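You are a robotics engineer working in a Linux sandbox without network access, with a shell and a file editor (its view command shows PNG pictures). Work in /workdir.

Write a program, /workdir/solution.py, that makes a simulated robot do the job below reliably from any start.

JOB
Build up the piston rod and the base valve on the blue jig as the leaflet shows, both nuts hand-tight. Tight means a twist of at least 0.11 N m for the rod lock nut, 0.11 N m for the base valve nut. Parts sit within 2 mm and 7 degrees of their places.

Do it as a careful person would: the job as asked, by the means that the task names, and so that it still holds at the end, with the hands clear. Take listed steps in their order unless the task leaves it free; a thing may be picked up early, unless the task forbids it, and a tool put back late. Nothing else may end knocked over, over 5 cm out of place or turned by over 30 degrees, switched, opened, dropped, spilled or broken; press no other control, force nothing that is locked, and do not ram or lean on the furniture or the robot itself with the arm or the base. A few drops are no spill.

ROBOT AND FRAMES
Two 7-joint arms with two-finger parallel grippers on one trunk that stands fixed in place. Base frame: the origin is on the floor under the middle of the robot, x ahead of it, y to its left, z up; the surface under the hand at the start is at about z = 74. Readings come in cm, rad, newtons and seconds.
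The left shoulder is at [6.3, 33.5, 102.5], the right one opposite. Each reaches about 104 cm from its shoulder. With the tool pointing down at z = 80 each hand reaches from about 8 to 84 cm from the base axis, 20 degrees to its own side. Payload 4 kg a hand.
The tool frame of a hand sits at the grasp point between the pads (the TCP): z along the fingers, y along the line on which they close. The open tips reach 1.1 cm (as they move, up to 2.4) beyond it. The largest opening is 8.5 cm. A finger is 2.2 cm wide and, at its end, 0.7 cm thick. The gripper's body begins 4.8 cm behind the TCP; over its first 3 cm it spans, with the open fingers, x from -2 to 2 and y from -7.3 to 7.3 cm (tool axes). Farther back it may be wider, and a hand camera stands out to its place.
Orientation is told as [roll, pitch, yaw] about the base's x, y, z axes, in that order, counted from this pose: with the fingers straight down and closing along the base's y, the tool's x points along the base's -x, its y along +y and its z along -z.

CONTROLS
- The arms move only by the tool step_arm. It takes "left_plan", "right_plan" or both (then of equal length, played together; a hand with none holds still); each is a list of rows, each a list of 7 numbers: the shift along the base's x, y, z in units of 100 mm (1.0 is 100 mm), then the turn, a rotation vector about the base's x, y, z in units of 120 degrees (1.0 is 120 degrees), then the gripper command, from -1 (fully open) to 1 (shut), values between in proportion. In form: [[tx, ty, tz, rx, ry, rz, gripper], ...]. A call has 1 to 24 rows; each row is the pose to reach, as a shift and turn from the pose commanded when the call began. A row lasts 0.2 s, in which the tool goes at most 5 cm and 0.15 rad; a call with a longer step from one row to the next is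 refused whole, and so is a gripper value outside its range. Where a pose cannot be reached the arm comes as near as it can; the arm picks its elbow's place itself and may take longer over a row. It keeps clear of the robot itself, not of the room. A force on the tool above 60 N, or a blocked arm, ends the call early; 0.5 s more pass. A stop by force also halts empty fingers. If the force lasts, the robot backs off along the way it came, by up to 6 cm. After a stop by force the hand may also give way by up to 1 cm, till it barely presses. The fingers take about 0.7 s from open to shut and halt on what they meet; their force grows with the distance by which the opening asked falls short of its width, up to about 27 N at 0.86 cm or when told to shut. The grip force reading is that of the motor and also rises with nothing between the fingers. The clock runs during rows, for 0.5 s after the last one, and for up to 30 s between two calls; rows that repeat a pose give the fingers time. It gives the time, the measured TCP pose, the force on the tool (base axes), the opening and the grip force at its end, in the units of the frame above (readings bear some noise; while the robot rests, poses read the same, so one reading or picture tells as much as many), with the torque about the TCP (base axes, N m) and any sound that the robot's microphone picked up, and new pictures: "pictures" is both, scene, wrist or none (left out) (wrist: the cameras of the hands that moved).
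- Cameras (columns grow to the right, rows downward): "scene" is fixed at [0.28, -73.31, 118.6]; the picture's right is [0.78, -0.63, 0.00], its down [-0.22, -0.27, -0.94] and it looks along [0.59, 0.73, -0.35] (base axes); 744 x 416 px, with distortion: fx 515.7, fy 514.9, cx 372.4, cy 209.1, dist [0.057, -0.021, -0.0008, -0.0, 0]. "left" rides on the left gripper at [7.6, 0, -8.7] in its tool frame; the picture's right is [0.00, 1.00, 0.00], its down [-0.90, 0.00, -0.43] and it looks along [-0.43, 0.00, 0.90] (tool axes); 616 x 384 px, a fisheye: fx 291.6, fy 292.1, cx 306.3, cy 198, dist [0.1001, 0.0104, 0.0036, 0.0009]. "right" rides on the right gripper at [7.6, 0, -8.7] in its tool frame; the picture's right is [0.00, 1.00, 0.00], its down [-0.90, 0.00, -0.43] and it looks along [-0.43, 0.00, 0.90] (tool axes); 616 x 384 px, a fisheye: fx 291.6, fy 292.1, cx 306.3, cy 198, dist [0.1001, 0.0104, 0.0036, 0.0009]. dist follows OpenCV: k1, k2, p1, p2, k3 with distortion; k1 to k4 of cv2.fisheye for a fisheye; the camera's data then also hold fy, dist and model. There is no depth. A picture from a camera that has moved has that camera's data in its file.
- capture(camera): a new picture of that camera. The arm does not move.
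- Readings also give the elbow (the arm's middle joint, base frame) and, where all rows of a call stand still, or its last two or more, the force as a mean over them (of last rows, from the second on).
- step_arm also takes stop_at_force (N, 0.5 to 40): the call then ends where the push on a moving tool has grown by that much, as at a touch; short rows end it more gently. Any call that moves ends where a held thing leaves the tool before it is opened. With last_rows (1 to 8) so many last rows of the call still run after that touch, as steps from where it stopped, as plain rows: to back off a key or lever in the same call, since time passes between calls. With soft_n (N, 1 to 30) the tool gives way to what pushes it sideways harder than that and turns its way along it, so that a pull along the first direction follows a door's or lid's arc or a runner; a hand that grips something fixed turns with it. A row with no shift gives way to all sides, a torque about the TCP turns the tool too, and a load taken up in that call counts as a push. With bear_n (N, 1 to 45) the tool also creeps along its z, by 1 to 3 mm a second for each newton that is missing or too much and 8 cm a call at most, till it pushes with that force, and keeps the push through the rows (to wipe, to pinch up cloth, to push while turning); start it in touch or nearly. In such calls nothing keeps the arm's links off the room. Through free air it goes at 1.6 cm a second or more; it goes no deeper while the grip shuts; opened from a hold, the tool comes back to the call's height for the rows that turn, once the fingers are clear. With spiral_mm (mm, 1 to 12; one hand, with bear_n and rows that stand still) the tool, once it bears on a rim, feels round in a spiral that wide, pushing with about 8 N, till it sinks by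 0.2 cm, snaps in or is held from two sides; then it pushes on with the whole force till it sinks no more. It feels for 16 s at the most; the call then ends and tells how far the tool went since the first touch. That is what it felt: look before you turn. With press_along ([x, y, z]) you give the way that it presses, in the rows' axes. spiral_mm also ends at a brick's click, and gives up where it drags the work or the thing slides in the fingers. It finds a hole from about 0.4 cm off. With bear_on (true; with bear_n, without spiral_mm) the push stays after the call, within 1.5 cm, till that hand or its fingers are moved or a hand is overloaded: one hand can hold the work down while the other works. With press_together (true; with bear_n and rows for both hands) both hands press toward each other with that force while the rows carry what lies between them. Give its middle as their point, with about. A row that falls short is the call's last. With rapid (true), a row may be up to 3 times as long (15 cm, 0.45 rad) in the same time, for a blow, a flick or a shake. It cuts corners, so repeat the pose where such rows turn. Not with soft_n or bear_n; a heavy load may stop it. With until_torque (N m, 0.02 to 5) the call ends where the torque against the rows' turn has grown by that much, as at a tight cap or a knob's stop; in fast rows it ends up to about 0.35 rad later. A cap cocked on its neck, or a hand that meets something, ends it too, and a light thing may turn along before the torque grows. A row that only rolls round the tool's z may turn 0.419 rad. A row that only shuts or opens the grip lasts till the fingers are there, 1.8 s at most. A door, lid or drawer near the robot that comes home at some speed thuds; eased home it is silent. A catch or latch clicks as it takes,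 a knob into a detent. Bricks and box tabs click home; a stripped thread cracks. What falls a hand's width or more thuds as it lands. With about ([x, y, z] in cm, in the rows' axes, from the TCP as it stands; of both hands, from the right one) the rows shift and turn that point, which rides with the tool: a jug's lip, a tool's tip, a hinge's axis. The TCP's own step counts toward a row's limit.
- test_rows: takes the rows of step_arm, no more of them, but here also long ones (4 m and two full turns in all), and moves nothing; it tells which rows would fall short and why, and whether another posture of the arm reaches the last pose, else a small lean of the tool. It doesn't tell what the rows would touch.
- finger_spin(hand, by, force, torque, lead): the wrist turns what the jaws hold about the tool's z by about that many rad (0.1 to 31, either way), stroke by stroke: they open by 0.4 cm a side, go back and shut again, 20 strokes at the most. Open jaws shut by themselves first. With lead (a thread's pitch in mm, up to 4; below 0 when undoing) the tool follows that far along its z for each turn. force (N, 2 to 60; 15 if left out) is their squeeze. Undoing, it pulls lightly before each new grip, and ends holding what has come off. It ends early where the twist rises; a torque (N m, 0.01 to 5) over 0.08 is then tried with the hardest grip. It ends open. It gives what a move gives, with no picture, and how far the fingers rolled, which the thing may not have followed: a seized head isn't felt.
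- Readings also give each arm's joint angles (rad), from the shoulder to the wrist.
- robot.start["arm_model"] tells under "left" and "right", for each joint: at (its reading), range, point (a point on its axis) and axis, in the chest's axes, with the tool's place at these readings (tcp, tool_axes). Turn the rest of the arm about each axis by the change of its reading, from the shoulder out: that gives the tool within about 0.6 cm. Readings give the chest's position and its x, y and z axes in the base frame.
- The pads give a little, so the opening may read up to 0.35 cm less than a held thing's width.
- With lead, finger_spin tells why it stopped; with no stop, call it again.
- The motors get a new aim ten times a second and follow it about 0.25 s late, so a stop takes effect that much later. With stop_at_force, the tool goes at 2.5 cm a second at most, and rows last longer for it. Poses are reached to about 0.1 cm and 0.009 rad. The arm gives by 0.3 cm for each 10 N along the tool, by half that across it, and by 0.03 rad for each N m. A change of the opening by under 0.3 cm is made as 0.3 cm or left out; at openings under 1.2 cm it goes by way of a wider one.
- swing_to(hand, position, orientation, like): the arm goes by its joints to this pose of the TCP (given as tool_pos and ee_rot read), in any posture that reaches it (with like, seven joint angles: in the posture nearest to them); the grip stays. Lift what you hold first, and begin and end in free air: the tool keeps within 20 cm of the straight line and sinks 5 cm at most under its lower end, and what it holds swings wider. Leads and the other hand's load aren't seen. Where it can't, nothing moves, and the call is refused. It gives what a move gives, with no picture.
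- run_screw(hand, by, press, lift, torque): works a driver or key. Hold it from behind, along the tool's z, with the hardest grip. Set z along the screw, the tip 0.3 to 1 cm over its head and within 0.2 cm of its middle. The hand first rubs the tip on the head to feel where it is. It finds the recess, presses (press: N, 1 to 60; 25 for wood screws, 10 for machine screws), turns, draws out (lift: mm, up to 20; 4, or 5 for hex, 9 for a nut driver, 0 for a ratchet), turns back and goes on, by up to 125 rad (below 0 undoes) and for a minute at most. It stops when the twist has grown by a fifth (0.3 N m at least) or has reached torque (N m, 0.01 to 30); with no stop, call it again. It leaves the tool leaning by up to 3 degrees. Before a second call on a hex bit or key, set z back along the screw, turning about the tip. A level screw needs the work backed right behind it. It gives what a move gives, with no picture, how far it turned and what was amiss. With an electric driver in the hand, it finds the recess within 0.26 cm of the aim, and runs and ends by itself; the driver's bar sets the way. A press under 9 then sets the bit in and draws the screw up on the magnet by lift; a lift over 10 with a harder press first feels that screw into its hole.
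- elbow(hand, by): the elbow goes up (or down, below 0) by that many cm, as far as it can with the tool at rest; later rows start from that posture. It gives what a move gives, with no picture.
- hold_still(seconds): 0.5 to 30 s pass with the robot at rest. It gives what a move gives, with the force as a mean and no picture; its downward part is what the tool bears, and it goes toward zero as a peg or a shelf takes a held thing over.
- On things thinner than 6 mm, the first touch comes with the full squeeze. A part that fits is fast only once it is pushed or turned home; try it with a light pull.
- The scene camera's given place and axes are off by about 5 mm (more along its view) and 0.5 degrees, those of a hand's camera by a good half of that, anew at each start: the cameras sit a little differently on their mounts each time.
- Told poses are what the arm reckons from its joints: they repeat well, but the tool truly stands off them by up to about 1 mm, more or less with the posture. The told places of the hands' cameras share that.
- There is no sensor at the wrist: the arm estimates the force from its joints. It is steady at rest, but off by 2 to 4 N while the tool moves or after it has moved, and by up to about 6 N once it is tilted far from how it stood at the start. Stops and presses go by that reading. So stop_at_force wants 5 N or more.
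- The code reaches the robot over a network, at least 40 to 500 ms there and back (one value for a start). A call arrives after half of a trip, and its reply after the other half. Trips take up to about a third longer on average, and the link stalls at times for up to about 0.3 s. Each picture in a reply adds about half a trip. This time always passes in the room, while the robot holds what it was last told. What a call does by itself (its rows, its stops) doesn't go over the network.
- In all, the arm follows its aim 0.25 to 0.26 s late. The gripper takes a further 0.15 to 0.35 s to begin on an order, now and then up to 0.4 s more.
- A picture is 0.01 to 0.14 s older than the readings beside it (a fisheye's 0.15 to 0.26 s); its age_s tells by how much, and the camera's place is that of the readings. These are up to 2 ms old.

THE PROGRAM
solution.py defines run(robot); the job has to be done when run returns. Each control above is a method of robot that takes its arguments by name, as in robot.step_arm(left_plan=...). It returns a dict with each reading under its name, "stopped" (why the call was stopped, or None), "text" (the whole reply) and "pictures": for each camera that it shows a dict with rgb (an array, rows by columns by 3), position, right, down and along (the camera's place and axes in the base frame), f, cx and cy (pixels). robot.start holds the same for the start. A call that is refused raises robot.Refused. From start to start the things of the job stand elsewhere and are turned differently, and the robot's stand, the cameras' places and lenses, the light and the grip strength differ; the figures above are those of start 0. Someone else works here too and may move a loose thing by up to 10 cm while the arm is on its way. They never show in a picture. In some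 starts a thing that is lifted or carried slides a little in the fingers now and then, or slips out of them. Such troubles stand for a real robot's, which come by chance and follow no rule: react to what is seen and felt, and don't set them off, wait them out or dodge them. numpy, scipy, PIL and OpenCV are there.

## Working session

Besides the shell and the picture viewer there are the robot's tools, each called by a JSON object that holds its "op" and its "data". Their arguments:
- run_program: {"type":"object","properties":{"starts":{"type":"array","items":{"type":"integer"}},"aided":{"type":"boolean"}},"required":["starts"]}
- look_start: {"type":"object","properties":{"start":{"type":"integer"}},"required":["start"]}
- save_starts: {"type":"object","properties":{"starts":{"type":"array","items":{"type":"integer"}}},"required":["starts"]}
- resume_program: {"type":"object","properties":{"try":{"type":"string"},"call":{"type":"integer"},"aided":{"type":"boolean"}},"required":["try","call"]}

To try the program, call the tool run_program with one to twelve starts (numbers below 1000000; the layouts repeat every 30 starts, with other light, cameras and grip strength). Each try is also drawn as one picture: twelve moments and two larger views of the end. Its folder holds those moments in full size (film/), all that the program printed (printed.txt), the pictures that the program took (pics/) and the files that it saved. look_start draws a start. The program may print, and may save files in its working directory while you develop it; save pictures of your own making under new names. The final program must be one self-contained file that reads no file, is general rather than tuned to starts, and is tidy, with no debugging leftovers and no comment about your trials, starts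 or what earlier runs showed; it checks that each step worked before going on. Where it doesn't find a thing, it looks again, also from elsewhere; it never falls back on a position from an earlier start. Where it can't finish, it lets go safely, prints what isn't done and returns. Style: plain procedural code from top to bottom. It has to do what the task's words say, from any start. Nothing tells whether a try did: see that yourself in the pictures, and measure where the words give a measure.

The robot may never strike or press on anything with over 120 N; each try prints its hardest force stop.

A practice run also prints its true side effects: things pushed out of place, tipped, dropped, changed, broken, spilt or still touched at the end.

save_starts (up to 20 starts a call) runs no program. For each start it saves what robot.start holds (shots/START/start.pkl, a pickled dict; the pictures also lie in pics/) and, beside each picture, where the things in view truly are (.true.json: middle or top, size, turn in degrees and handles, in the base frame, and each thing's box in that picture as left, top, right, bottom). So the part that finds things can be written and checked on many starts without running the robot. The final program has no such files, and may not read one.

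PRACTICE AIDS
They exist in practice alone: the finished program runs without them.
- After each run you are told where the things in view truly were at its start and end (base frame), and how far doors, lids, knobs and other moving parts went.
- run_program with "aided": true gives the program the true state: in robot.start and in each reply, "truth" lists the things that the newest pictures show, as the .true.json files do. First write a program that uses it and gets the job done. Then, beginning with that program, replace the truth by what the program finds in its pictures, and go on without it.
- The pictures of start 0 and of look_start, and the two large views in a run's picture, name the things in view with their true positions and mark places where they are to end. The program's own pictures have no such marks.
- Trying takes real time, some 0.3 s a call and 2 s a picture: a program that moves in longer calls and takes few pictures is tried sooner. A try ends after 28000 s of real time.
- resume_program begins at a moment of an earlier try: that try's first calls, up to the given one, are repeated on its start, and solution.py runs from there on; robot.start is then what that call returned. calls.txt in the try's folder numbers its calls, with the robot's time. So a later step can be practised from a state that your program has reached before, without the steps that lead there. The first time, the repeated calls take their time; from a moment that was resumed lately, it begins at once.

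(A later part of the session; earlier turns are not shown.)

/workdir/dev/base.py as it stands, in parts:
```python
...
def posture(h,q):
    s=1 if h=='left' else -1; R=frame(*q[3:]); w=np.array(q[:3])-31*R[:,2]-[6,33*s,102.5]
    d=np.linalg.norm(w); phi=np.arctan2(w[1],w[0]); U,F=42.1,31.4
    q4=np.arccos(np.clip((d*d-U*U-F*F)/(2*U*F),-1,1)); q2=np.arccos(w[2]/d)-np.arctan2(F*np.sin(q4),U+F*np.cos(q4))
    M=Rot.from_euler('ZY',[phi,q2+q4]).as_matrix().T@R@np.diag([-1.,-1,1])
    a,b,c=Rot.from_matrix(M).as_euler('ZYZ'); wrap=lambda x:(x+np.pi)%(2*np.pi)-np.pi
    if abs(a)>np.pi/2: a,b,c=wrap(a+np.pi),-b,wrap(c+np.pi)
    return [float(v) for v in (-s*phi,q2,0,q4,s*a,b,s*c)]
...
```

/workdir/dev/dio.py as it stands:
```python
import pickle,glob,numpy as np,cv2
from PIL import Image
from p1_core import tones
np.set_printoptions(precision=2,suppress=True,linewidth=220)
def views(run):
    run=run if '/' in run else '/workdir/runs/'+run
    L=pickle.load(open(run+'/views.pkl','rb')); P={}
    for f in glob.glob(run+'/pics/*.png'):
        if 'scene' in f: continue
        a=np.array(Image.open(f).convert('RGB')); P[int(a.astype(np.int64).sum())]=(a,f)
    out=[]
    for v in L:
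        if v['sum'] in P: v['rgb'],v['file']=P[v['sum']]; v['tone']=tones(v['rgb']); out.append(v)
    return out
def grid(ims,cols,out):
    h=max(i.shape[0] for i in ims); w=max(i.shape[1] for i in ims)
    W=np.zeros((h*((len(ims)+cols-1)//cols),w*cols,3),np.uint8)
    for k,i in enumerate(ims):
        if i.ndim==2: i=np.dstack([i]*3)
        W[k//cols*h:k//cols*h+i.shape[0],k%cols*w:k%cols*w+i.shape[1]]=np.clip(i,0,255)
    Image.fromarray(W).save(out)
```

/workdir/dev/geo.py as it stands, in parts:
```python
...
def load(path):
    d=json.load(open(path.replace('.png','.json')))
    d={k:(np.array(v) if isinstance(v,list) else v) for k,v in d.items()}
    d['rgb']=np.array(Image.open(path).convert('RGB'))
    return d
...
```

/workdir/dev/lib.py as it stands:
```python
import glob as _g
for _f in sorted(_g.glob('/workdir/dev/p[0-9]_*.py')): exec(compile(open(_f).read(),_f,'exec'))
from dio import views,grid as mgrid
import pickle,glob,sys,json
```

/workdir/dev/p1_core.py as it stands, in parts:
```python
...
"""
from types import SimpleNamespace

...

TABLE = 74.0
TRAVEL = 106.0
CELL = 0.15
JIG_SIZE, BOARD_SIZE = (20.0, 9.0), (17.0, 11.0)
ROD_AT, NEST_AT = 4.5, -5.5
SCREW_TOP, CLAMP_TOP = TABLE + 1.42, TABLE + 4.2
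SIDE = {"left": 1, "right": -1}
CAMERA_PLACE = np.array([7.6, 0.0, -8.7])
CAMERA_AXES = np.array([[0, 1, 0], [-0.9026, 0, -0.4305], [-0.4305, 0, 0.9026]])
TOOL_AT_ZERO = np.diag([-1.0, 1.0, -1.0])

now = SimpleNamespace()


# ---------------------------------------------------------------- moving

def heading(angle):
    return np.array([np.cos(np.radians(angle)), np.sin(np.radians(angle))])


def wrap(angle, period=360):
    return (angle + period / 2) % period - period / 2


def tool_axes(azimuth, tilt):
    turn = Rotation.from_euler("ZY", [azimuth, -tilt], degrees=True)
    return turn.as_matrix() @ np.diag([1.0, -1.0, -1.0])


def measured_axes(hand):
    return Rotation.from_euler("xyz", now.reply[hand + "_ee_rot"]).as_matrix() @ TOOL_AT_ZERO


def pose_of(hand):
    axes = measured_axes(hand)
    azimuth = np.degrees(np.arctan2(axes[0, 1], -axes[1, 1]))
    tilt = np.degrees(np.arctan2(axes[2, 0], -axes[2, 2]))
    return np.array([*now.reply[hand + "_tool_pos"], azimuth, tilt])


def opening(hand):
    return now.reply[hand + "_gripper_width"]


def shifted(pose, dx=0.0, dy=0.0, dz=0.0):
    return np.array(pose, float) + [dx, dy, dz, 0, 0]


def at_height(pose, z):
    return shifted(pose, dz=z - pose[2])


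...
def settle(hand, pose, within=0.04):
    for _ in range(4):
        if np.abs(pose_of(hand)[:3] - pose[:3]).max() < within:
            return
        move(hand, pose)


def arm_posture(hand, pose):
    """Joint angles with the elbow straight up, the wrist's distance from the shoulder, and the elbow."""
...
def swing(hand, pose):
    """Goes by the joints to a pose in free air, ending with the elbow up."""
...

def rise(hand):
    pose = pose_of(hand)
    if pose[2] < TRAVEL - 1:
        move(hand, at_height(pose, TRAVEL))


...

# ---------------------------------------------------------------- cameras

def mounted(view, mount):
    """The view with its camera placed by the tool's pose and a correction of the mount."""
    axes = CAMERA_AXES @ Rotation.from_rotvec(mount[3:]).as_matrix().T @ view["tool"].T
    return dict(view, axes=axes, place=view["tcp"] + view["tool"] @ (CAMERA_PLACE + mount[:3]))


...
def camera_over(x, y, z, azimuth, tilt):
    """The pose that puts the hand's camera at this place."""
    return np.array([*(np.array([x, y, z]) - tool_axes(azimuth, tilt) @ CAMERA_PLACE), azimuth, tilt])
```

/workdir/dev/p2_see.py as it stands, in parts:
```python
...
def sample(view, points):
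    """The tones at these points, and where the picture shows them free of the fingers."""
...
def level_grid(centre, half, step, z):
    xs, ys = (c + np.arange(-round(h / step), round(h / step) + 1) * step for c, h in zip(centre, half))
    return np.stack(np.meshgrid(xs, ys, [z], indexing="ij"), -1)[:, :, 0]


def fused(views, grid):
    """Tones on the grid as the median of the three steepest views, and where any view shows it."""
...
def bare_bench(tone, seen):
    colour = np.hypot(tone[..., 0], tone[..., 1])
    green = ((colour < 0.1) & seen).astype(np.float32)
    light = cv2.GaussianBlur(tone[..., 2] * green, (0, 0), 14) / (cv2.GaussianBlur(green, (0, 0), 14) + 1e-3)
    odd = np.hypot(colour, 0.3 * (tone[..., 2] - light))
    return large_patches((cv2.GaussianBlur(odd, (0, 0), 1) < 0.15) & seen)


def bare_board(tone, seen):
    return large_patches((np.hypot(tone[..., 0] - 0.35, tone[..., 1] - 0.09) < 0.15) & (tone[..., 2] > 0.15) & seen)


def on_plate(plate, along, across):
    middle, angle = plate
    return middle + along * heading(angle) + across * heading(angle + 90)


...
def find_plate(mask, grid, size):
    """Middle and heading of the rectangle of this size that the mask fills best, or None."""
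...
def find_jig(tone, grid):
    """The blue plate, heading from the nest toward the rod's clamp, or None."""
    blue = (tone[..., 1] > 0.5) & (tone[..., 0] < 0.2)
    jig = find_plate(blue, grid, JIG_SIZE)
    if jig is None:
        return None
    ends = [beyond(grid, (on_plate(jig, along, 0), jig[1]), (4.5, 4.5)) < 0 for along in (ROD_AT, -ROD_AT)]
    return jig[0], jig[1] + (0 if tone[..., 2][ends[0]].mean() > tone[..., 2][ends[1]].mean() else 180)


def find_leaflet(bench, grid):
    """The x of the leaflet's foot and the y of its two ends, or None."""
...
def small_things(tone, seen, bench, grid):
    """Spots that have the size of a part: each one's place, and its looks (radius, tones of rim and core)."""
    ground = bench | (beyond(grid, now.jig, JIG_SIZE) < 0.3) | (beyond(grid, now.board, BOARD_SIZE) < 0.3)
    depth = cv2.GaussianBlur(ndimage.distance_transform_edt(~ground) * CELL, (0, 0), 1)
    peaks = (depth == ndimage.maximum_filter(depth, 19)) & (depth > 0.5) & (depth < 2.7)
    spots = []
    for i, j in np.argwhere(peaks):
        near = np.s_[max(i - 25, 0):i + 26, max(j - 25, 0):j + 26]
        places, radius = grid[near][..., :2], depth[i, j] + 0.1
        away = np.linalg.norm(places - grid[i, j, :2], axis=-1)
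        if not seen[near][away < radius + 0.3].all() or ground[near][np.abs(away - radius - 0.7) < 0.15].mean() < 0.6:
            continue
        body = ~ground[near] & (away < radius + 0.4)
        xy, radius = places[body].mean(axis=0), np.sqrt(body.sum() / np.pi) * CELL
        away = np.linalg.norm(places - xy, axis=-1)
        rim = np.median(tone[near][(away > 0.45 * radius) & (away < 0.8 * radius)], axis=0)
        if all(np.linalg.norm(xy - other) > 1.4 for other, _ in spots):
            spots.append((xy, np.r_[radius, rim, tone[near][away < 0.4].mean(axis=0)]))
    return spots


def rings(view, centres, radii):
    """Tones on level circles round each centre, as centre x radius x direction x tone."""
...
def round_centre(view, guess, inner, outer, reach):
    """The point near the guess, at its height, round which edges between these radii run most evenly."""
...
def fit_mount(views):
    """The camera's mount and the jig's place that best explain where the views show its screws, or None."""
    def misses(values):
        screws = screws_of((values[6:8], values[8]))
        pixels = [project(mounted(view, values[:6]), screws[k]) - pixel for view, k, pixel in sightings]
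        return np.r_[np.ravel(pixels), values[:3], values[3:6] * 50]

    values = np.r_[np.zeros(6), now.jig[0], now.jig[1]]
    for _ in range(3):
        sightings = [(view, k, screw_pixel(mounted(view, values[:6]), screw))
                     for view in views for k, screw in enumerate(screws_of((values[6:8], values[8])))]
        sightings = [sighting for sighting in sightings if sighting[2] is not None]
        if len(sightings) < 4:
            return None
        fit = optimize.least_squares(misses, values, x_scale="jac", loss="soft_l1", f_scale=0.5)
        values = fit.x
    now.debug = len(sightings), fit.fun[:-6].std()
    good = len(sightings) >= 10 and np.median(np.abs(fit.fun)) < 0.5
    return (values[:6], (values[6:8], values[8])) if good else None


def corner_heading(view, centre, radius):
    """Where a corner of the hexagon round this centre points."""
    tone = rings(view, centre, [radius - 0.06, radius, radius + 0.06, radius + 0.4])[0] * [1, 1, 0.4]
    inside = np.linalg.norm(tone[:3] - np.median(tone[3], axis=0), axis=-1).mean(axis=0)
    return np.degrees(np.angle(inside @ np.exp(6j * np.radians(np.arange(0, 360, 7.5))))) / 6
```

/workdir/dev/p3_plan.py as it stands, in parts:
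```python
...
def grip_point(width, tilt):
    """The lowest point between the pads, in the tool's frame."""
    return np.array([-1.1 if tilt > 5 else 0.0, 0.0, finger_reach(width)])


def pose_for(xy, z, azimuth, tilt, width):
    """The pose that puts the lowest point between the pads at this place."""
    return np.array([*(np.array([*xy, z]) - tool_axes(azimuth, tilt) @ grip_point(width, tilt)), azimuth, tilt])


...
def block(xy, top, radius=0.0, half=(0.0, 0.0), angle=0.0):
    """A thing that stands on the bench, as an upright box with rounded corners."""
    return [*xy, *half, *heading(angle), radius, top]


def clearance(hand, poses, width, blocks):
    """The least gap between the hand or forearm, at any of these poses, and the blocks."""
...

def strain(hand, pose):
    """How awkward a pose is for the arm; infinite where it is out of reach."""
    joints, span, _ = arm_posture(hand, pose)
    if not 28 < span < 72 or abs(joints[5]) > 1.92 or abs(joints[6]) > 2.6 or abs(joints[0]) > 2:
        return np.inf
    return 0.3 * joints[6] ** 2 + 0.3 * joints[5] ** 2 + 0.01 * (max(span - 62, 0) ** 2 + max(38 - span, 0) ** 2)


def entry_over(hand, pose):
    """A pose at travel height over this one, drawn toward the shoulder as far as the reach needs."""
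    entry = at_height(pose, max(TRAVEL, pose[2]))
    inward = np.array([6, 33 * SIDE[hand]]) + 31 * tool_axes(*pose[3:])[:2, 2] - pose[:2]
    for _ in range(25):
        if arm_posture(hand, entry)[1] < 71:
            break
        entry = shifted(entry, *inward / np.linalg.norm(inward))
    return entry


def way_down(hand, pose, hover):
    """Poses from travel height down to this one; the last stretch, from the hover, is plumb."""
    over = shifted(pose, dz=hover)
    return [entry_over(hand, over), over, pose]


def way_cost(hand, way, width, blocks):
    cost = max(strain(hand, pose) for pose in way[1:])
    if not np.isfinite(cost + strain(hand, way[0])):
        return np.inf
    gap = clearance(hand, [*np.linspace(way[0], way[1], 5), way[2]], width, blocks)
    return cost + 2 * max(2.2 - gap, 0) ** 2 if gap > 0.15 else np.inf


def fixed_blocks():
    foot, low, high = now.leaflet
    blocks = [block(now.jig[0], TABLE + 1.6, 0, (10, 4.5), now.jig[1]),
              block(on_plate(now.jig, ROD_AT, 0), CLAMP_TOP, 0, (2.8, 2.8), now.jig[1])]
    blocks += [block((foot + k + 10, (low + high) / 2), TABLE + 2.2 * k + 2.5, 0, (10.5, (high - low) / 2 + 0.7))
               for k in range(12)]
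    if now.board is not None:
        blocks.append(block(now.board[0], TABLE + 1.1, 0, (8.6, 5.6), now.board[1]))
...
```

View /tmp/a.png

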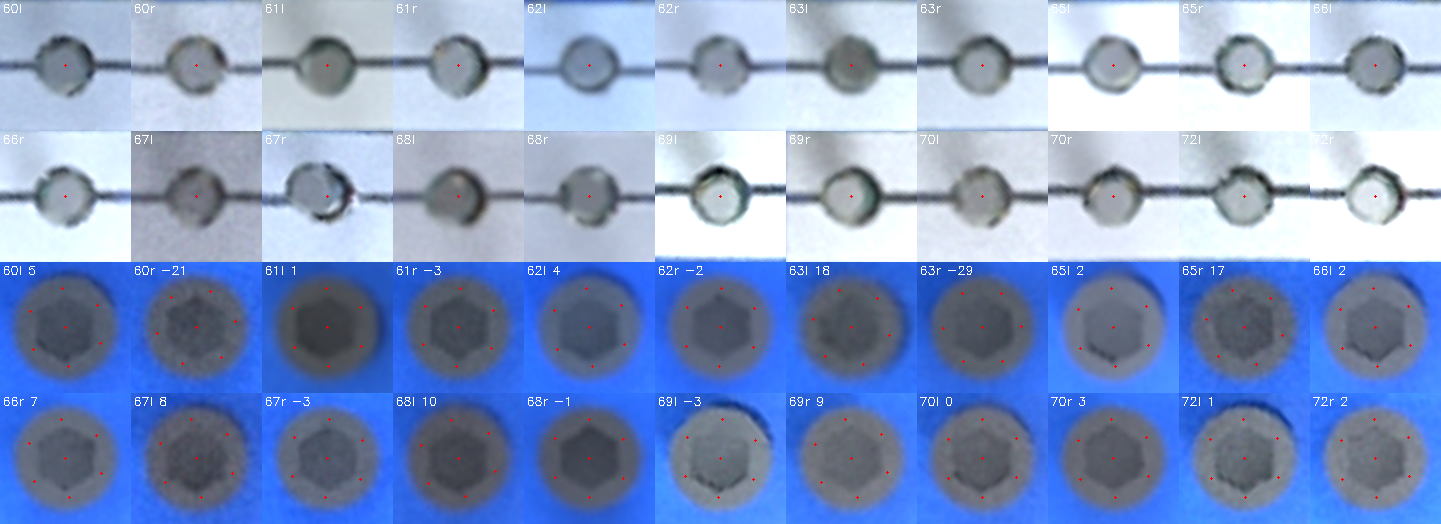

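```bash
cd /workdir/dev
python - <<'E'
c=open('p1_core.py').read()
a=c.index('TABLE = 74.0'); b=c.index('now = SimpleNamespace()')
c=c[:a]+'''TABLE = 74.0
TRAVEL = 106.0
CELL = 0.15
WIDE = 8.5
SIDE = {"left": 1, "right": -1}
CAMERA_PLACE = np.array([7.6, 0.0, -8.7])
CAMERA_AXES = np.array([[0, 1, 0], [-0.9026, 0, -0.4305], [-0.4305, 0, 0.9026]])
TOOL_AT_ZERO = np.diag([-1.0, 1.0, -1.0])

JIG_SIZE, BOARD_SIZE = (20.0, 9.0), (17.0, 11.0)
SCREW_TOP, CLAMP_TOP, SHOULDER, PEG_SEAT = TABLE + 1.42, TABLE + 4.2, TABLE + 15.6, TABLE + 1.9
PITCH = 0.125

# What the parts go onto: how far along the jig it stands, its top, and the radii of the edges on that top.
POSTS = {"rod": (4.5, TABLE + 20.5, (0.2, 0.5)),
         "nest": (-5.5, TABLE + 4.15, (1.4, 1.75)),
         "bolt": (-5.5, TABLE + 7.65, (0.2, 0.45))}

# The pads take a part where it has this width, this far (lift) above its foot. From afar it is a spot:
# radius, tones of its rim, blueness of its core. From close by its top has the tones of face at the radius ring.
Part = namedtuple("Part", "size height width lift spot ring face")
PARTS = {
    "foam buffer": Part(3.4, 2.6, 3.4, 0.2, (2.08, 0.50, -0.38, 0.02, -0.40), 1.0, (0.51, -0.41, 0.20)),
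    "striker cap": Part(4.4, 1.0, 4.4, 0.15, (2.55, 1.28, 0.10, -0.76, 0.05), 1.4, (1.36, 0.10, -0.84)),
    "rod seal": Part(3.6, 0.9, 3.6, 0.2, (1.88, 0.34, 0.12, -0.70, 0.05), 1.5, (0.35, 0.12, -0.93)),
    "guide bush": Part(4.2, 2.0, 2.8, 0.8, (2.22, 0.34, 0.13, 0.07, -0.02), 1.1, (0.34, 0.13, 0.0)),
    "rebound bumper": Part(2.5, 1.0, 2.5, 0.15, (1.66, 0.87, -0.32, -0.21, -0.13), 0.95, (1.02, -0.54, -0.25)),
    "top-out spring": Part(2.2, 2.6, 2.2, 0.3, (1.47, -0.02, 0.59, -0.65, 0.59), 0.92, (-0.01, 0.68, -0.45)),
    "spring collar": Part(2.8, 0.8, 2.8, 0.15, (1.61, 0.37, 0.07, 0.44, 0.04), 1.0, (0.36, 0.07, 0.43)),
    "stop plate": Part(2.3, 0.5, 2.3, -0.4, (1.25, 0.36, 0.12, -0.05, 0.10), 0.8, (0.35, 0.12, -0.18)),
    "small disc": Part(1.9, 0.2, 1.9, -0.4, (1.05, 0.49, -0.28, -0.20, -0.05), 0.7, (0.56, -0.55, -0.45)),
    "large disc": Part(2.7, 0.2, 2.7, -0.4, (1.5, 0.0, 0.56, -0.25, 0.25), 0.9, (-0.07, 0.64, -0.43)),
    "banded piston": Part(3.2, 1.5, 3.2, 0.15, (1.88, 0.81, -0.26, -0.59, -0.30), 1.35, (0.88, -0.38, -0.61)),
    "spacer sleeve": Part(1.8, 1.0, 1.8, 0.15, (0.98, 0.24, 0.09, -0.88, 0.08), 0.65, (0.33, 0.12, -0.92)),
    "rod lock nut": Part(1.9, 1.2, 1.7, 0.2, (1.01, 0.29, 0.04, -0.21, 0.27), 0.52, (0.15, 0.46, -0.37)),
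    "valve bolt": Part(1.9, 4.1, 0.8, 1.0, (1.05, 0.35, -0.15, -0.18, -0.14), 0.68, (0.40, -0.20, -0.25)),
    "valve body": Part(3.6, 1.1, 3.6, 0.15, (1.89, 0.37, 0.08, -0.21, 0.09), 1.5, (0.36, 0.08, -0.20)),
    "cone spring": Part(2.05, 1.2, 1.95, 0.1, (1.36, 0.56, 0.55, -0.48, 0.31), 0.8, (0.80, 0.80, -0.56)),
    "base valve nut": Part(1.9, 0.85, 1.7, 0.15, (0.98, 0.32, 0.08, -0.07, 0.08), 0.62, (0.34, 0.09, -0.08)),
}

# The leaflet's steps: the part, what it goes onto, and how high over the bench its foot comes to lie.
STEPS = [("foam buffer", "rod", 4.2), ("striker cap", "rod", 6.8), ("rod seal", "rod", 7.8),
         ("guide bush", "rod", 8.7), ("rebound bumper", "rod", 10.7), ("top-out spring", "rod", 11.7),
         ("spring collar", "rod", 14.25), ("stop plate", "rod", 15.65), ("small disc", "rod", 16.2),
         ("large disc", "rod", 16.4), ("banded piston", "rod", 16.65), ("large disc", "rod", 18.2),
         ("small disc", "rod", 18.45), ("spacer sleeve", "rod", 18.7), ("rod lock nut", "rod", 19.7),
         ("valve bolt", "nest", 3.55), ("valve body", "bolt", 4.35), ("large disc", "bolt", 5.5),
         ("cone spring", "bolt", 5.7), ("base valve nut", "bolt", 6.9)]

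'''+c[b:]
c=c.replace('from types import','from collections import namedtuple\nfrom types import')
a=c.index('def rise(hand)'); b=c.index('# ---------------------------------------------------------------- cameras')
c=c[:a]+'''def roll(hand, angle):
    """Turns the hand about its fingers' axis, counterclockwise as seen from above."""
    axis, count = -measured_axes(hand)[:, 2], int(abs(angle) / 20) + 1
    rows = [[0, 0, 0, *(float(v) for v in axis * angle / 120 * (k + 1) / count), now.grip[hand]] for k in range(count)]
    now.reply = now.robot.step_arm(**{hand + "_plan": rows})


def entry_over(hand, pose):
    """A pose at travel height over this one, drawn toward the shoulder as far as the reach needs."""
    entry = at_height(pose, max(TRAVEL, pose[2]))
    inward = np.array([6, 33 * SIDE[hand]]) + 31 * tool_axes(*pose[3:])[:2, 2] - pose[:2]
    for _ in range(25):
        if arm_posture(hand, entry)[1] < 71:
            break
        entry = shifted(entry, *inward / np.linalg.norm(inward))
    return entry


def rise(hand):
    pose = pose_of(hand)
    if pose[2] < TRAVEL - 1:
        move(hand, at_height(pose, min(pose[2] + 4, TRAVEL)), entry_over(hand, pose))


def rest_pose(hand):
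    return np.array([30, 52 * SIDE[hand], 110, 0, 10.0])


def park(hand):
    if np.linalg.norm(pose_of(hand)[:3] - rest_pose(hand)[:3]) > 3:
        rise(hand)
        if not swing(hand, rest_pose(hand)):
            move(hand, rest_pose(hand))


def travel(hand, pose):
    """Clears the other hand away and goes to a pose at travel height."""
    park("left" if hand == "right" else "right")
    rise(hand)
    if swing(hand, pose) or swing(hand, pose):
        return True
    park(hand)
    return swing(hand, pose) or move(hand, pose)


'''+c[b:]
open('p1_core.py','w').write(c)

s=open('p2_see.py').read()
s=s.replace("for along in (ROD_AT, -ROD_AT)]","for along in (4.5, -4.5)]")
s=s.replace("np.r_[radius, rim, tone[near][away < 0.4].mean(axis=0)]","np.r_[radius, rim, tone[near][away < 0.4, 1].mean()]")
s=s.replace("(radius, tones of rim and core)","(radius, rim tones, core blueness)")
s=s.replace("    now.debug = len(sightings), fit.fun[:-6].std()\n","")
s+='''

def part_centre(view, name, xy, foot, reach):
    part = PARTS[name]
    radii = POSTS["bolt"][2] if name == "valve bolt" else (0.35, part.size / 2 + 0.15)
    return round_centre(view, [*xy, foot + part.height], *radii, reach)[:2]


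def face_share(view, name, xy, foot):
    """How much of the way round this place the picture shows the top of this part."""
    part = PARTS[name]
    tone = rings(view, [*xy, foot + (0.7 if name == "valve bolt" else part.height)], [part.ring])[0, 0]
    return (np.linalg.norm((tone - part.face) * [1, 1, 0.4], axis=-1) < 0.25).mean()
'''
open('p2_see.py','w').write(s)

p=open('p3_plan.py').read()
p=p[:p.index('def strain(')]+'''def strain(hand, pose):
    """How awkward a pose is for the arm; infinite where it is out of reach."""
    joints, span, _ = arm_posture(hand, pose)
    if not 28 < span < 72.6 or abs(joints[5]) > 1.92 or abs(joints[6]) > 2.8 or abs(joints[0]) > 2:
        return np.inf
    return 0.3 * joints[6] ** 2 + 0.3 * joints[5] ** 2 + 0.02 * (max(span - 62, 0) ** 2 + max(38 - span, 0) ** 2)


def post_place(post):
    return on_plate(now.jig, POSTS[post][0], 0)


def blocks_for(hand, but=None):
    """All that this hand has to keep clear of, without the thing or the post that it is going to."""
    foot, low, high = now.leaflet
    blocks = [block((foot + k + 10, (low + high) / 2), TABLE + 2.2 * k + 2.5, 0, (10.5, (high - low) / 2 + 0.7))
              for k in range(12)]
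    blocks += [block(now.jig[0], TABLE + 1.6, 0, np.divide(JIG_SIZE, 2), now.jig[1]),
               block(now.board[0], TABLE + 1.1, 0, np.divide(BOARD_SIZE, 2), now.board[1]),
               block(post_place("rod"), CLAMP_TOP, 0, (2.8, 2.8), now.jig[1]),
               block(rest_pose(hand)[:2] * [1, -1], 150, 9)]
    if but != "rod":
        blocks += [block(post_place("rod"), TABLE + top, radius) for top, radius in ((11, 2.2), (18.5, 1.6), (21.5, 1))]
    if but not in ("nest", "bolt"):
        blocks.append(block(post_place("nest"), TABLE + 8, 1.8))
    others = [thing for thing in now.things if thing is not but]
    return blocks + [block(thing.xy, thing.foot + PARTS[thing.name].height, PARTS[thing.name].size / 2) for thing in others]


def way_cost(hand, way, widths, blocks):
    """What speaks against a way whose stretches are gone with these openings; infinite where it is barred."""
    cost = max(strain(hand, pose) for pose in way[1:])
    if not np.isfinite(cost + strain(hand, way[0])):
        return np.inf
    gap = min(clearance(hand, np.linspace(start, end, 4), width, blocks) for start, end, width in zip(way, way[1:], widths))
    return cost + 2 * max(2.2 - gap, 0) ** 2 if gap > 0.1 else np.inf


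def above(xy, pose):
    """The pose that has the camera straight over this place, as high and turned as in the given pose."""
    return camera_over(*xy, pose[2] + (tool_axes(*pose[3:]) @ CAMERA_PLACE)[2], *pose[3:])


def way_to_bench(hand, thing, azimuth, tilt):
    """Entry, viewing pose, hover and grip for a thing that lies on the bench or the disc board."""
    part = PARTS[thing.name]
    grip = pose_for(thing.xy, max(thing.foot + part.lift, TABLE + 0.06), azimuth, tilt, part.width)
    hover = pose_for(thing.xy, TABLE + 6, azimuth, tilt, part.width)
    return [entry_over(hand, above(thing.xy, hover)), above(thing.xy, hover), hover, grip]


def way_to_post(hand, step, xy, azimuth, tilt):
    """Entry, a pose short of the post, a pose over it, and the pose where the part is let go."""
    part, top, seat = PARTS[step[0]], POSTS[step[1]][1], TABLE + step[2]
    over = pose_for(xy, top + max(part.lift, 0) + 0.8, azimuth, tilt, part.width)
    lowest = seat + part.lift if step[1] == "nest" else max(seat + max(part.lift, 0) + 0.25, top - 12)
    short = shifted(over, *-6 * heading(azimuth), 0.5)
    return [entry_over(hand, short), short, over, pose_for(xy, lowest, azimuth, tilt, part.width)]


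def post_cost(hand, step, azimuth, tilt, blocks):
    way = way_to_post(hand, step, post_place(step[1]), azimuth, tilt)
    if step[0].endswith("nut"):
        stroke = [way[-1] + [0, 0, 0, turn, -tilt if turn else 0] for turn in (60, 0, -60, -120)]
        spin = arm_posture(hand, way[-1])[0][6] + SIDE[hand] * np.radians([-60, 120])
        if np.abs(spin).max() > 2.75 or clearance(hand, stroke, 3, blocks) < 0.5:
            return np.inf
    return way_cost(hand, way, [PARTS[step[0]].width + 1.2] * 3, blocks)


def choose(things, tilts, step=None):
    """The best thing, hand, tilt and azimuths with which to take one of the things and to do the step, or None."""
    best, plan = np.inf, None
    for hand, tilt in ((hand, tilt) for hand in SIDE for tilt in tilts):
        azimuths, blocks = np.arange(0, 360, 15), blocks_for(hand, step and step[1])
        puts = np.array([post_cost(hand, step, wrap(now.jig[1] + 90 + a), tilt, blocks) if step else 0 for a in azimuths])
        for thing, azimuth in ((thing, azimuth) for thing in things for azimuth in azimuths):
            keyed = step is not None and thing.corner is not None
            if keyed and tilt < 5 and azimuth % 60:
                continue
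            fitting = np.where((azimuths - azimuth) % 60 == 0, puts, np.inf) if keyed and tilt > 5 else puts
            cost = fitting.min() + abs(tilt - tilts[0]) * (0.15 if tilt > 5 else 3) + 0.3 * (hand != now.hand)
            azimuth = wrap(azimuth + (thing.corner or 0))
            if cost < best and (hand, round(azimuth), tilt) not in thing.barred:
                widths = WIDE, WIDE, PARTS[thing.name].width + 1
                cost += way_cost(hand, way_to_bench(hand, thing, azimuth, tilt), widths, blocks_for(hand, thing))
                if cost < best:
                    best, plan = cost, SimpleNamespace(thing=thing, hand=hand, tilt=tilt, take=azimuth,
                                                       put=wrap(now.jig[1] + 90 + azimuths[fitting.argmin()]))
    return plan
'''
open('p3_plan.py','w').write(p)
E
cat > p4_job.py <<'E'


# ---------------------------------------------------------------- taking stock

def survey():
    """Pictures of the whole bench from above, each time from somewhat other places."""
    shift, views = (0, -4, 3)[now.surveys % 3], []
    now.surveys += 1
    for hand, side in SIDE.items():
        poses = [camera_over(x + shift, side * (y + shift), 117, 0, tilt) for x, y, tilt in
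                 ((34, 38, 15), (55, 38, 18), (76, 38, 32), (76, 12, 32), (55, 12, 18), (34, 12, 15))]
        travel(hand, poses[0])
        for pose in poses:
            move(hand, pose, width=WIDE)
            views.append(look(hand))
    return views


def bench_map(views):
    grid = level_grid((62, 0), (42, 70), CELL, TABLE + 0.6)
    return (*fused([mounted(view, now.mount[view["hand"]]) for view in views], grid), grid)


def calibrate(hand):
    """Finds the mount of this hand's camera, and the jig's exact place, from several views of the jig."""
    ahead = np.degrees(np.arctan2(now.jig[0][1] - 33 * SIDE[hand], now.jig[0][0] - 6))
    views = []
    for extra in (0, 4):
        poses = [camera_over(*now.jig[0] - (back + extra) * heading(ahead + turn), z, ahead + turn, tilt + 2 * extra)
                 for back, z, turn, tilt in ((2, 119, 0, 25), (6, 111, -70, 28), (2, 111, 0, 12), (6, 111, 70, 28), (6, 111, 0, 45))]
        travel(hand, entry_over(hand, poses[0]))
        for pose in poses:
            if np.isfinite(strain(hand, pose)):
                move(hand, pose, width=WIDE)
                views.append(look(hand))
        fit = fit_mount(views)
        if fit is not None:
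            now.mount[hand], now.jig = fit
            now.jig_for[hand] = now.jig
            return True
    return False


def new_thing(name, xy, foot):
    return SimpleNamespace(name=name, xy=xy, foot=foot, corner=None, barred=[])


def take_stock(views):
    """Finds the leaflet and the disc board, and tells apart the parts that are still to be fitted."""
    tone, seen, grid = bench_map(views)
    bench = bare_bench(tone, seen)
    now.leaflet = now.leaflet or find_leaflet(bench, grid)
    now.board = find_plate(bare_board(tone, seen), grid, BOARD_SIZE) or now.board
    if now.board is None or now.leaflet is None:
        return False
    spots = [(xy, TABLE, looks) for xy, looks in small_things(tone, seen, bench, grid)]
    views = [mounted(view, now.mount[view["hand"]]) for view in views]
    for peg in (on_plate(now.board, along, across) for along in (-5.6, 0, 5.6) for across in (-2.8, 2.8)):
        around = level_grid(peg, (1, 1), 0.1, PEG_SEAT + 0.2)
        rim = fused(views, around)[0][np.abs(np.linalg.norm(around[..., :2] - peg, axis=-1) - 0.7) < 0.15]
        spots.append((peg, PEG_SEAT, np.r_[np.nan, np.median(rim, axis=0), np.nan]))
    names = [step[0] for step in now.todo]
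    costs = np.zeros((len(spots), len(names)))
    for (i, (xy, foot, looks)), (j, name) in product(enumerate(spots), enumerate(names)):
        costs[i, j] = np.nansum(((looks - PARTS[name].spot) / [0.13, 0.07, 0.07, 0.17, 0.1]) ** 2)
        costs[i, j] += 99 * (foot > TABLE and PARTS[name].lift > 0) + 6 * (foot == TABLE and PARTS[name].lift < 0)
        costs[i, j] += 10 * sum(name == other and np.linalg.norm(xy - place) < 1 for other, place in now.not_there)
    pairs = zip(*optimize.linear_sum_assignment(np.minimum(costs, 30)))
    now.things = [new_thing(names[j], *spots[i][:2]) for i, j in pairs if costs[i, j] < 30]
    return True


def get_bearings():
    for _ in range(3):
        views = survey()
        tone, _, grid = bench_map(views)
        now.jig = find_jig(tone, grid)
        if now.jig is not None and calibrate("right") and calibrate("left") and take_stock(views):
            return True
    return False


def sight(hand, step, azimuth, tilt):
    """Where the top of the step's post is for this hand, as seen from straight above in its working posture."""
    _, top, radii = POSTS[step[1]]
    key = hand, step[1], tilt < 5
    if key not in now.sighted:
        xy = on_plate(now.jig_for[hand], POSTS[step[1]][0], 0)
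        pose = above(xy, shifted(way_to_post(hand, step, xy, azimuth, tilt)[2], dz=1.5))
        if travel(hand, entry_over(hand, pose)) and move(hand, pose, width=5):
            xy = round_centre(look(hand), [*xy, top], *radii, 0.12)[:2]
        now.sighted[key] = xy
    return now.sighted[key]


# ---------------------------------------------------------------- taking a part

def holds(hand, name):
    return -0.75 < opening(hand) - PARTS[name].width < 0.4


def strangers_near(view, thing):
    grid = level_grid(thing.xy, (12, 12), CELL, TABLE + 0.6)
    tone, seen = sample(view, grid)
    places = [xy for xy, _ in small_things(tone, seen, bare_bench(tone, seen), grid) if np.linalg.norm(xy - thing.xy) < 7]
    return any(min(np.linalg.norm(xy - known.xy) for known in now.things) > 1.5 for xy in places)


def grasp(plan):
    """Goes down from the viewing pose, shuts the fingers on the thing and lifts it."""
    hand, part = plan.hand, PARTS[plan.thing.name]
    entry, viewing, hover, grip = way_to_bench(hand, plan.thing, plan.take, plan.tilt)
    near = shifted(grip, dz=0.4)
    if move(hand, hover, width=part.width + 1, hold=3) and move(hand, near, step=0.4, stop_at_force=9):
        settle(hand, near)
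        move(hand, grip, step=0.15)
        settle(hand, grip)
        move(hand, grip, width=max(part.width - 1, 0), hold=2)
        if not holds(hand, plan.thing.name):
            move(hand, grip, width=part.width + 1, hold=2)
        move(hand, shifted(grip, dz=2), step=0.5)
    move(hand, hover, viewing, entry)
    return holds(hand, plan.thing.name) and now.reply[hand + "_finger_force"] > 5


def take(name, tilts, step=None):
    """Finds a part of this name, makes sure of it from close by and lifts it; gives the plan for it, or None."""
    stale, checked = False, False
    for _ in range(10):
        if stale or all(thing.name != name for thing in now.things):
            take_stock(survey())
        things = [thing for thing in now.things if thing.name == name]
        plan, stale = choose(things, tilts, step), False
        if plan is None and things:
            return None
        if plan is None:
            continue
        thing, hand, now.hand = plan.thing, plan.hand, plan.hand
        plan.post = step and sight(hand, step, plan.put, plan.tilt)
        entry, viewing = way_to_bench(hand, thing, plan.take, plan.tilt)[:2]
        if not (travel(hand, entry) and move(hand, viewing, width=WIDE, hold=1)):
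            thing.barred.append((hand, round(plan.take), plan.tilt))
            continue
        view = look(hand)
        xy = part_centre(view, name, thing.xy, thing.foot, 0.84)
        shift, thing.xy = np.linalg.norm(xy - thing.xy), xy
        if face_share(view, name, xy, thing.foot) < 0.7:
            now.not_there.append((name, xy))
            stale = True
        elif not checked and strangers_near(view, thing):
            stale = checked = True
        elif name.endswith(("nut", "bolt")) and thing.corner is None:
            thing.corner = corner_heading(view, [*xy, thing.foot + 0.7], 0.92)
        elif shift < 0.6:
            if grasp(plan):
                now.things = [other for other in now.things if other is not thing]
                return plan
            thing.corner = None
        move(hand, entry)
    return None


def set_down(hand, name):
    """Lays the held part on a free place of the bench that both hands reach well."""
    tilt, blocks, part = pose_of(hand)[4], blocks_for(hand), PARTS[name]
    options = []
    for x, y, azimuth in product(range(36, 52, 5), range(-15, 16, 5), (0, -30 * SIDE[hand], -60 * SIDE[hand])):
        thing = new_thing(name, np.array([x, y], float), TABLE)
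        room = min([9] + [np.linalg.norm(other.xy - thing.xy) for other in now.things])
        way = way_to_bench(hand, thing, azimuth, tilt)
        options.append((min(way_cost(hand, way, [part.width + 1] * 3, blocks), 99) - 30 * room + 0.1 * abs(y), way, thing))
    _, (entry, viewing, hover, grip), thing = min(options, key=lambda option: option[0])
    if travel(hand, entry) and move(hand, viewing, hover):
        move(hand, shifted(grip, dz=1), step=0.4, stop_at_force=9)
        move(hand, grip, step=0.1, stop_at_force=6)
        move(hand, pose_of(hand), width=part.width + 1, hold=3)
        move(hand, hover, viewing, entry, step=2)
        now.things.append(thing)


# ---------------------------------------------------------------- fitting a part

def offset_in_hand(hand, name):
    """How far the held part's middle lies from its place between the pads."""
    part, view = PARTS[name], look(hand)
    place = view["tcp"] + view["tool"] @ grip_point(part.width, pose_of(hand)[4])
    return part_centre(view, name, place[:2], place[2] - part.lift, 0.6) - place[:2]


def ease_down(hand, goal, twist=0):
    """Lowers the held part slowly; where it catches, circles a little under a light push and tries again."""
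    for radius in (0, 0.06, 0.12, 0.2, 0.3):
        if radius:
            z = pose_of(hand)[2] - 0.05
            circle = [[*goal[:2] + radius * heading(a), z, goal[3] + twist * radius * np.sin(np.radians(a / 2)), goal[4]]
                      for a in range(0, 721, 45)]
            move(hand, *circle, at_height(goal, z + 0.1))
        if move(hand, goal, step=0.08, stop_at_force=6) and abs(now.reply[hand + "_ft_force"][2] - now.unloaded) < 5:
            return True
    return False


def thread_on(hand, step, over, goal):
    """Slides the held part down its post, with care at the tip and at the rod's shoulder."""
    foot_to_tool = over[2] - POSTS[step[1]][1] - 0.8 + min(PARTS[step[0]].lift, 0)
    for ledge in [POSTS[step[1]][1]] + [SHOULDER] * (step[1] == "rod" and TABLE + step[2] < SHOULDER):
        before = at_height(goal, ledge + foot_to_tool + 0.35)
        if not move(hand, before, step=0.45, stop_at_force=10):
            move(hand, before, step=0.2, stop_at_force=10)
        settle(hand, before)
        if not ease_down(hand, at_height(goal, max(before[2] - 0.8, goal[2])), 50 * (step[1] == "nest")):
            return False
    for _ in range(3):
        if move(hand, goal, step=0.4, stop_at_force=10):
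            break
    return pose_of(hand)[2] < goal[2] + 0.5


def screw_on(hand, step, over):
    """Sets the held nut on the thread and runs it down stroke by stroke, till it is tight twice in a row."""
    travel_to_seat = POSTS[step[1]][1] - TABLE - step[2]
    settle(hand, shifted(over, dz=-0.4))
    move(hand, shifted(over, dz=-1.3), step=0.05, stop_at_force=5)
    start, turned, tight = at_height(over, pose_of(hand)[2]), 0.0, 0
    if not now.reply["stopped"] or abs(over[2] - start[2] - 0.9) > 0.45:
        return False
    while tight < 2 and turned * PITCH / 360 < travel_to_seat + 0.4:
        before = pose_of(hand)[3]
        now.reply = now.robot.finger_spin(hand=hand, by=2.094, lead=10 * PITCH, torque=0.2)
        now.grip[hand] = 1 - 2.8 / 4.27
        tight = tight + 1 if "twist" in (now.reply["stopped"] or "") else 0
        turned += max(wrap(before - pose_of(hand)[3]), 20)
        roll(hand, 60 * round(wrap(over[3] - pose_of(hand)[3]) / 60))
        settle(hand, np.r_[start[:2], start[2] - turned * PITCH / 360, pose_of(hand)[3], start[4]])
    return tight == 2 and turned * PITCH / 360 > travel_to_seat - 0.3


def fit(step):
    """One attempt at a step of the leaflet; tells whether the part is in its place."""
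    name, post, seat = step
    nut = name.endswith("nut")
    tilts = (0, 2, 4) if nut else (38, 33, 44, 50) if TABLE + seat < SHOULDER and post == "rod" else (38, 30, 46, 22)
    plan = take(name, tilts, step)
    if plan is None:
        plan = take(name, (38, 30, 46, 22, 54, 10))
        if plan is not None:
            set_down(plan.hand, name)
        return False
    hand = plan.hand
    entry, short, over, goal = way_to_post(hand, step, plan.post, plan.put, plan.tilt)
    arrived = travel(hand, entry) and move(hand, short, step=3, hold=1)
    if not holds(hand, name):
        move(hand, pose_of(hand), width=WIDE)
        return False
    offset = offset_in_hand(hand, name)
    if not arrived or np.linalg.norm(offset) > 0.55:
        set_down(hand, name)
        return False
    if nut:
        across = heading(plan.put + 90)
        offset = across * (offset @ across)
    over, goal = shifted(over, *-offset), shifted(goal, *-offset)
    move(hand, over, step=1.5, hold=1)
    now.unloaded = now.reply[hand + "_ft_force"][2]
    done = screw_on(hand, step, over) if nut else thread_on(hand, step, over, goal)
    if not done and holds(hand, name):
        move(hand, over, step=0.5)
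        move(hand, short, entry)
        set_down(hand, name)
        return False
    move(hand, pose_of(hand), width=PARTS[name].width + 1.2, hold=3)
    clear = shifted(over, dz=0.5) if nut else shifted(pose_of(hand), dz=0.3)
    move(hand, clear, shifted(clear, *-6 * heading(plan.put), 0.5), step=1.5)
    view = look(hand)
    move(hand, short, entry)
    return done and is_seated(view, step, plan.post)


def is_seated(view, step, xy):
    return face_share(view, step[0], xy, TABLE + step[2]) >= 0


def run(robot):
    now.robot, now.reply, now.hand = robot, robot.start, None
    now.grip, now.mount = {hand: -1.0 for hand in SIDE}, {hand: np.zeros(6) for hand in SIDE}
    now.todo, now.things, now.not_there, now.sighted, now.jig_for = list(STEPS), [], [], {}, {}
    now.surveys, now.leaflet, now.board = 0, None, None
    if get_bearings():
        while now.todo and any(fit(now.todo[0]) for _ in range(5)):
            now.todo.pop(0)
    for hand in SIDE:
        park(hand)
    print("Not fitted: " + ", ".join(step[0] for step in now.todo) if now.todo else "All parts are fitted and both nuts are tight.")
E
sed -i 's/^from collections import namedtuple/from collections import namedtuple\nfrom itertools import product/' p1_core.py
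cat > tail.py <<'E'


# ======== dev only
import pickle as _pk, traceback as _tb
np.set_printoptions(precision=2,suppress=True,linewidth=250,legacy='1.25')
_LOG=[]; _TR=[]; _ST=[]; _N=[0]; _TRUTH=[None]
def _s(x):
    if isinstance(x,dict): return 'view' if 'rgb' in x else 'dict'
    if isinstance(x,SimpleNamespace): return '<'+' '.join(f'{k}={_s(v)}' for k,v in vars(x).items())+'>'
    if isinstance(x,(list,tuple)): return '('+','.join(_s(v) for v in x[:8])+')'
    if isinstance(x,(float,np.floating)): return '%.2f'%x
    return str(x)
def _t(s): _TR.append('%4d %6.1f %s%s'%(_N[0],now.reply['clock'],' '*len(_ST),s))
def _wrap(n,enter=False):
    f=globals()[n]
    def g(*a,**k):
        if enter: _t(f'>{n} {_s(a)}')
        _ST.append(n)
        try: r=f(*a,**k)
        finally: _ST.pop()
        _t(f'{n} {"" if enter else _s(a)} -> {_s(r) if n!="survey" else ""}')
        if n=='take_stock': _t('stock '+' '.join(f'{t.name}{t.xy}' for t in now.things)+f' board {_s(now.board)} leaflet {_s(now.leaflet)}')
        if n=='fit' and not r: print('retry',a[0][0],'call',_N[0])
        return r
    globals()[n]=g
for _n in ('fit','take','set_down','thread_on','screw_on','grasp','survey'): _wrap(_n,True)
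for _n in ('choose','fit_mount','take_stock','sight','part_centre','face_share','corner_heading','offset_in_hand','ease_down','is_seated','strangers_near'): _wrap(_n)
_look=look
def look(hand):
    v=_look(hand); _LOG.append(dict({k:x for k,x in v.items() if k not in('rgb','tone')},clock=now.reply['clock'],call=_N[0],truth=_TRUTH[0],tag=_ST[-1] if _ST else '',step=now.todo[0] if now.todo else None,sighted=dict(now.sighted),sum=int(v['rgb'].astype(np.int64).sum()))); return v
_move=move
def move(hand,*t,**k):
    ok=_move(hand,*t,**k)
    if not ok: _t(f'move! {hand} want {np.array(t[-1])} at {pose_of(hand)} F {now.reply[hand+"_ft_force"]} w {opening(hand)} {(now.reply["stopped"] or "")[:110]}')
    return ok
class _Robot:
    def __init__(s,r): s.r=r; s.Refused=r.Refused; s.start=r.start
    def __getattr__(s,n):
        def g(**k):
            _N[0]+=1
            try: r=getattr(s.r,n)(**k)
            except s.Refused as e: _t(f'REFUSED {n} {str(k)[:200]} {str(e)[:300]}'); raise
            _TRUTH[0]=r.pop('truth',None)
            x=[l for l in r['text'].split('\n') if l and not l.startswith(('left_','right_','chest','clock','left joints','right joints','stopped in'))]
            if n=='finger_spin': h=k['hand']; _t(f'spin {r[h+"_tool_pos"]} yaw {np.degrees(r[h+"_ee_rot"][2]):.0f} F {r[h+"_ft_force"]} w {r[h+"_gripper_width"]} {x}'[:300])
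            elif x and not k.get('pictures'): _t(f'text {n} {x}'[:300])
            elif n!='step_arm' and r['stopped']: _t(f'stopped {n} {r["stopped"]}')
            return r
        return g
_run=run
def run(robot):
    try: _run(_Robot(robot))
    except Exception: print(_tb.format_exc()[-900:])
    finally:
        _pk.dump(_LOG,open('views.pkl','wb')); open('trace.txt','w').write('\n'.join(_TR)+'\n')
E
cat > build.sh <<'E'
#!/bin/bash
cd /workdir/dev; if [ "$1" = final ]; then cat p[0-9]_*.py > ../solution.py; else cat p[0-9]_*.py tail.py $1 > ../solution.py; fi; python -m py_compile ../solution.py && wc -l ../solution.py
E
chmod +x build.sh; ./build.sh
cat > e14.py <<'E'
from lib import *
import time
K=pickle.load(open('stock.pkl','rb'))
full={'foam':'foam buffer','cap':'striker cap','seal':'rod seal','bush':'guide bush','bumper':'rebound bumper','spring':'top-out spring','collar':'spring collar','stop':'stop plate','small':'small disc','large':'large disc','piston':'banded piston','sleeve':'spacer sleeve','lock nut':'rod lock nut','bolt':'valve bolt','body':'valve body','cone':'cone spring','base nut':'base valve nut'}
for r in map(int,sys.argv[1:]):
    now.jig,now.board,now.leaflet,L=K[r]; now.hand=None
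    now.things=[new_thing(full[n],xy,PEG_SEAT if n in('stop','small','large') else TABLE) for n,xy in L]; o=[]; t0=time.time()
    for step in STEPS:
        name,post,seat=step; nut=name.endswith('nut')
        tilts = (0, 2, 4) if nut else (38, 33, 44, 50) if TABLE + seat < SHOULDER and post == "rod" else (38, 30, 46, 22)
        T=[t for t in now.things if t.name==name]
        if name.endswith(('nut','bolt')): T[0].corner=np.random.uniform(-30,30)
        p=choose(T,tilts,step); tag=''
        if p is None: p=choose(T,(38,30,46,22,54,10)); tag='!'
        if p is None: o.append('NONE '+name+str(T[0].xy)); continue
        now.hand=p.hand; now.things=[t for t in now.things if t is not p.thing]; o.append(f'{tag}{p.hand[0]}{p.tilt}/{p.take:.0f}/{p.put:.0f}')
    print(r,'%.0fs'%(time.time()-t0),*o)
E
python e14.py 60 61 62 65 69 72
```

```text
936 ../solution.py
60 16s l38/-75/-30 l38/-45/-30 r33/60/30 r38/45/30 r38/15/30 r38/15/30 l33/-15/-30 r38/0/30 r38/15/30 r38/15/30 r38/45/30 r38/0/30 r38/15/30 r30/15/30 l0/-55/-30 r38/50/45 l38/-60/-0 r38/15/30 r38/30/30 r0/21/60
61 14s l38/15/-30 l38/-30/-30 l38/-75/-30 r33/60/30 l38/-90/-30 l38/-15/-30 l38/-15/-30 r38/0/30 r38/0/30 r38/0/30 l38/-60/-30 r38/0/30 r38/0/30 r38/-15/30 !l38/4/-180 l38/-67/0 r38/60/15 r38/0/15 r30/45/15 r4/34/60
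62 14s l38/-45/-30 l38/-30/-30 l38/-15/-30 l38/-60/-30 l38/-30/-30 l38/-30/-30 r33/60/30 r38/0/30 r38/0/30 r38/0/30 r38/-15/30 r38/0/30 r38/15/30 r38/30/30 l4/1/-30 r38/-7/30 r38/45/15 r38/0/15 r38/15/15 r0/22/60
65 15s l38/0/-30 r38/60/30 l38/-60/-30 r38/45/30 r38/15/30 r38/15/30 r38/75/30 r38/30/30 r38/-30/30 r38/0/30 r38/0/30 r38/0/30 r38/30/30 r38/0/30 r0/65/30 r38/-14/45 r38/30/0 r38/15/0 r22/0/15 r0/1/60
69 16s r38/45/30 NONE striker cap[72.08  4.41] l38/0/-30 l38/0/-30 l38/-15/-30 l38/0/-30 l38/-30/-30 l38/-45/-30 l38/-45/-30 l38/-45/-30 l38/-45/-30 r38/0/30 r38/15/30 r30/30/30 l0/-1/-30 l38/-34/-0 r38/0/30 r38/0/30 r38/0/30 r0/-18/60
72 15s r38/45/30 r38/60/30 l38/0/-30 l38/-45/-30 l38/-15/-30 l50/0/-45 l38/0/-30 l38/-45/-30 l38/-45/-30 l38/-30/-30 l38/-30/-30 l38/-45/-30 l38/-30/-30 l38/0/-30 l0/-9/-30 r38/1/15 r38/75/30 r38/0/30 r38/-30/30 r0/42/60
```

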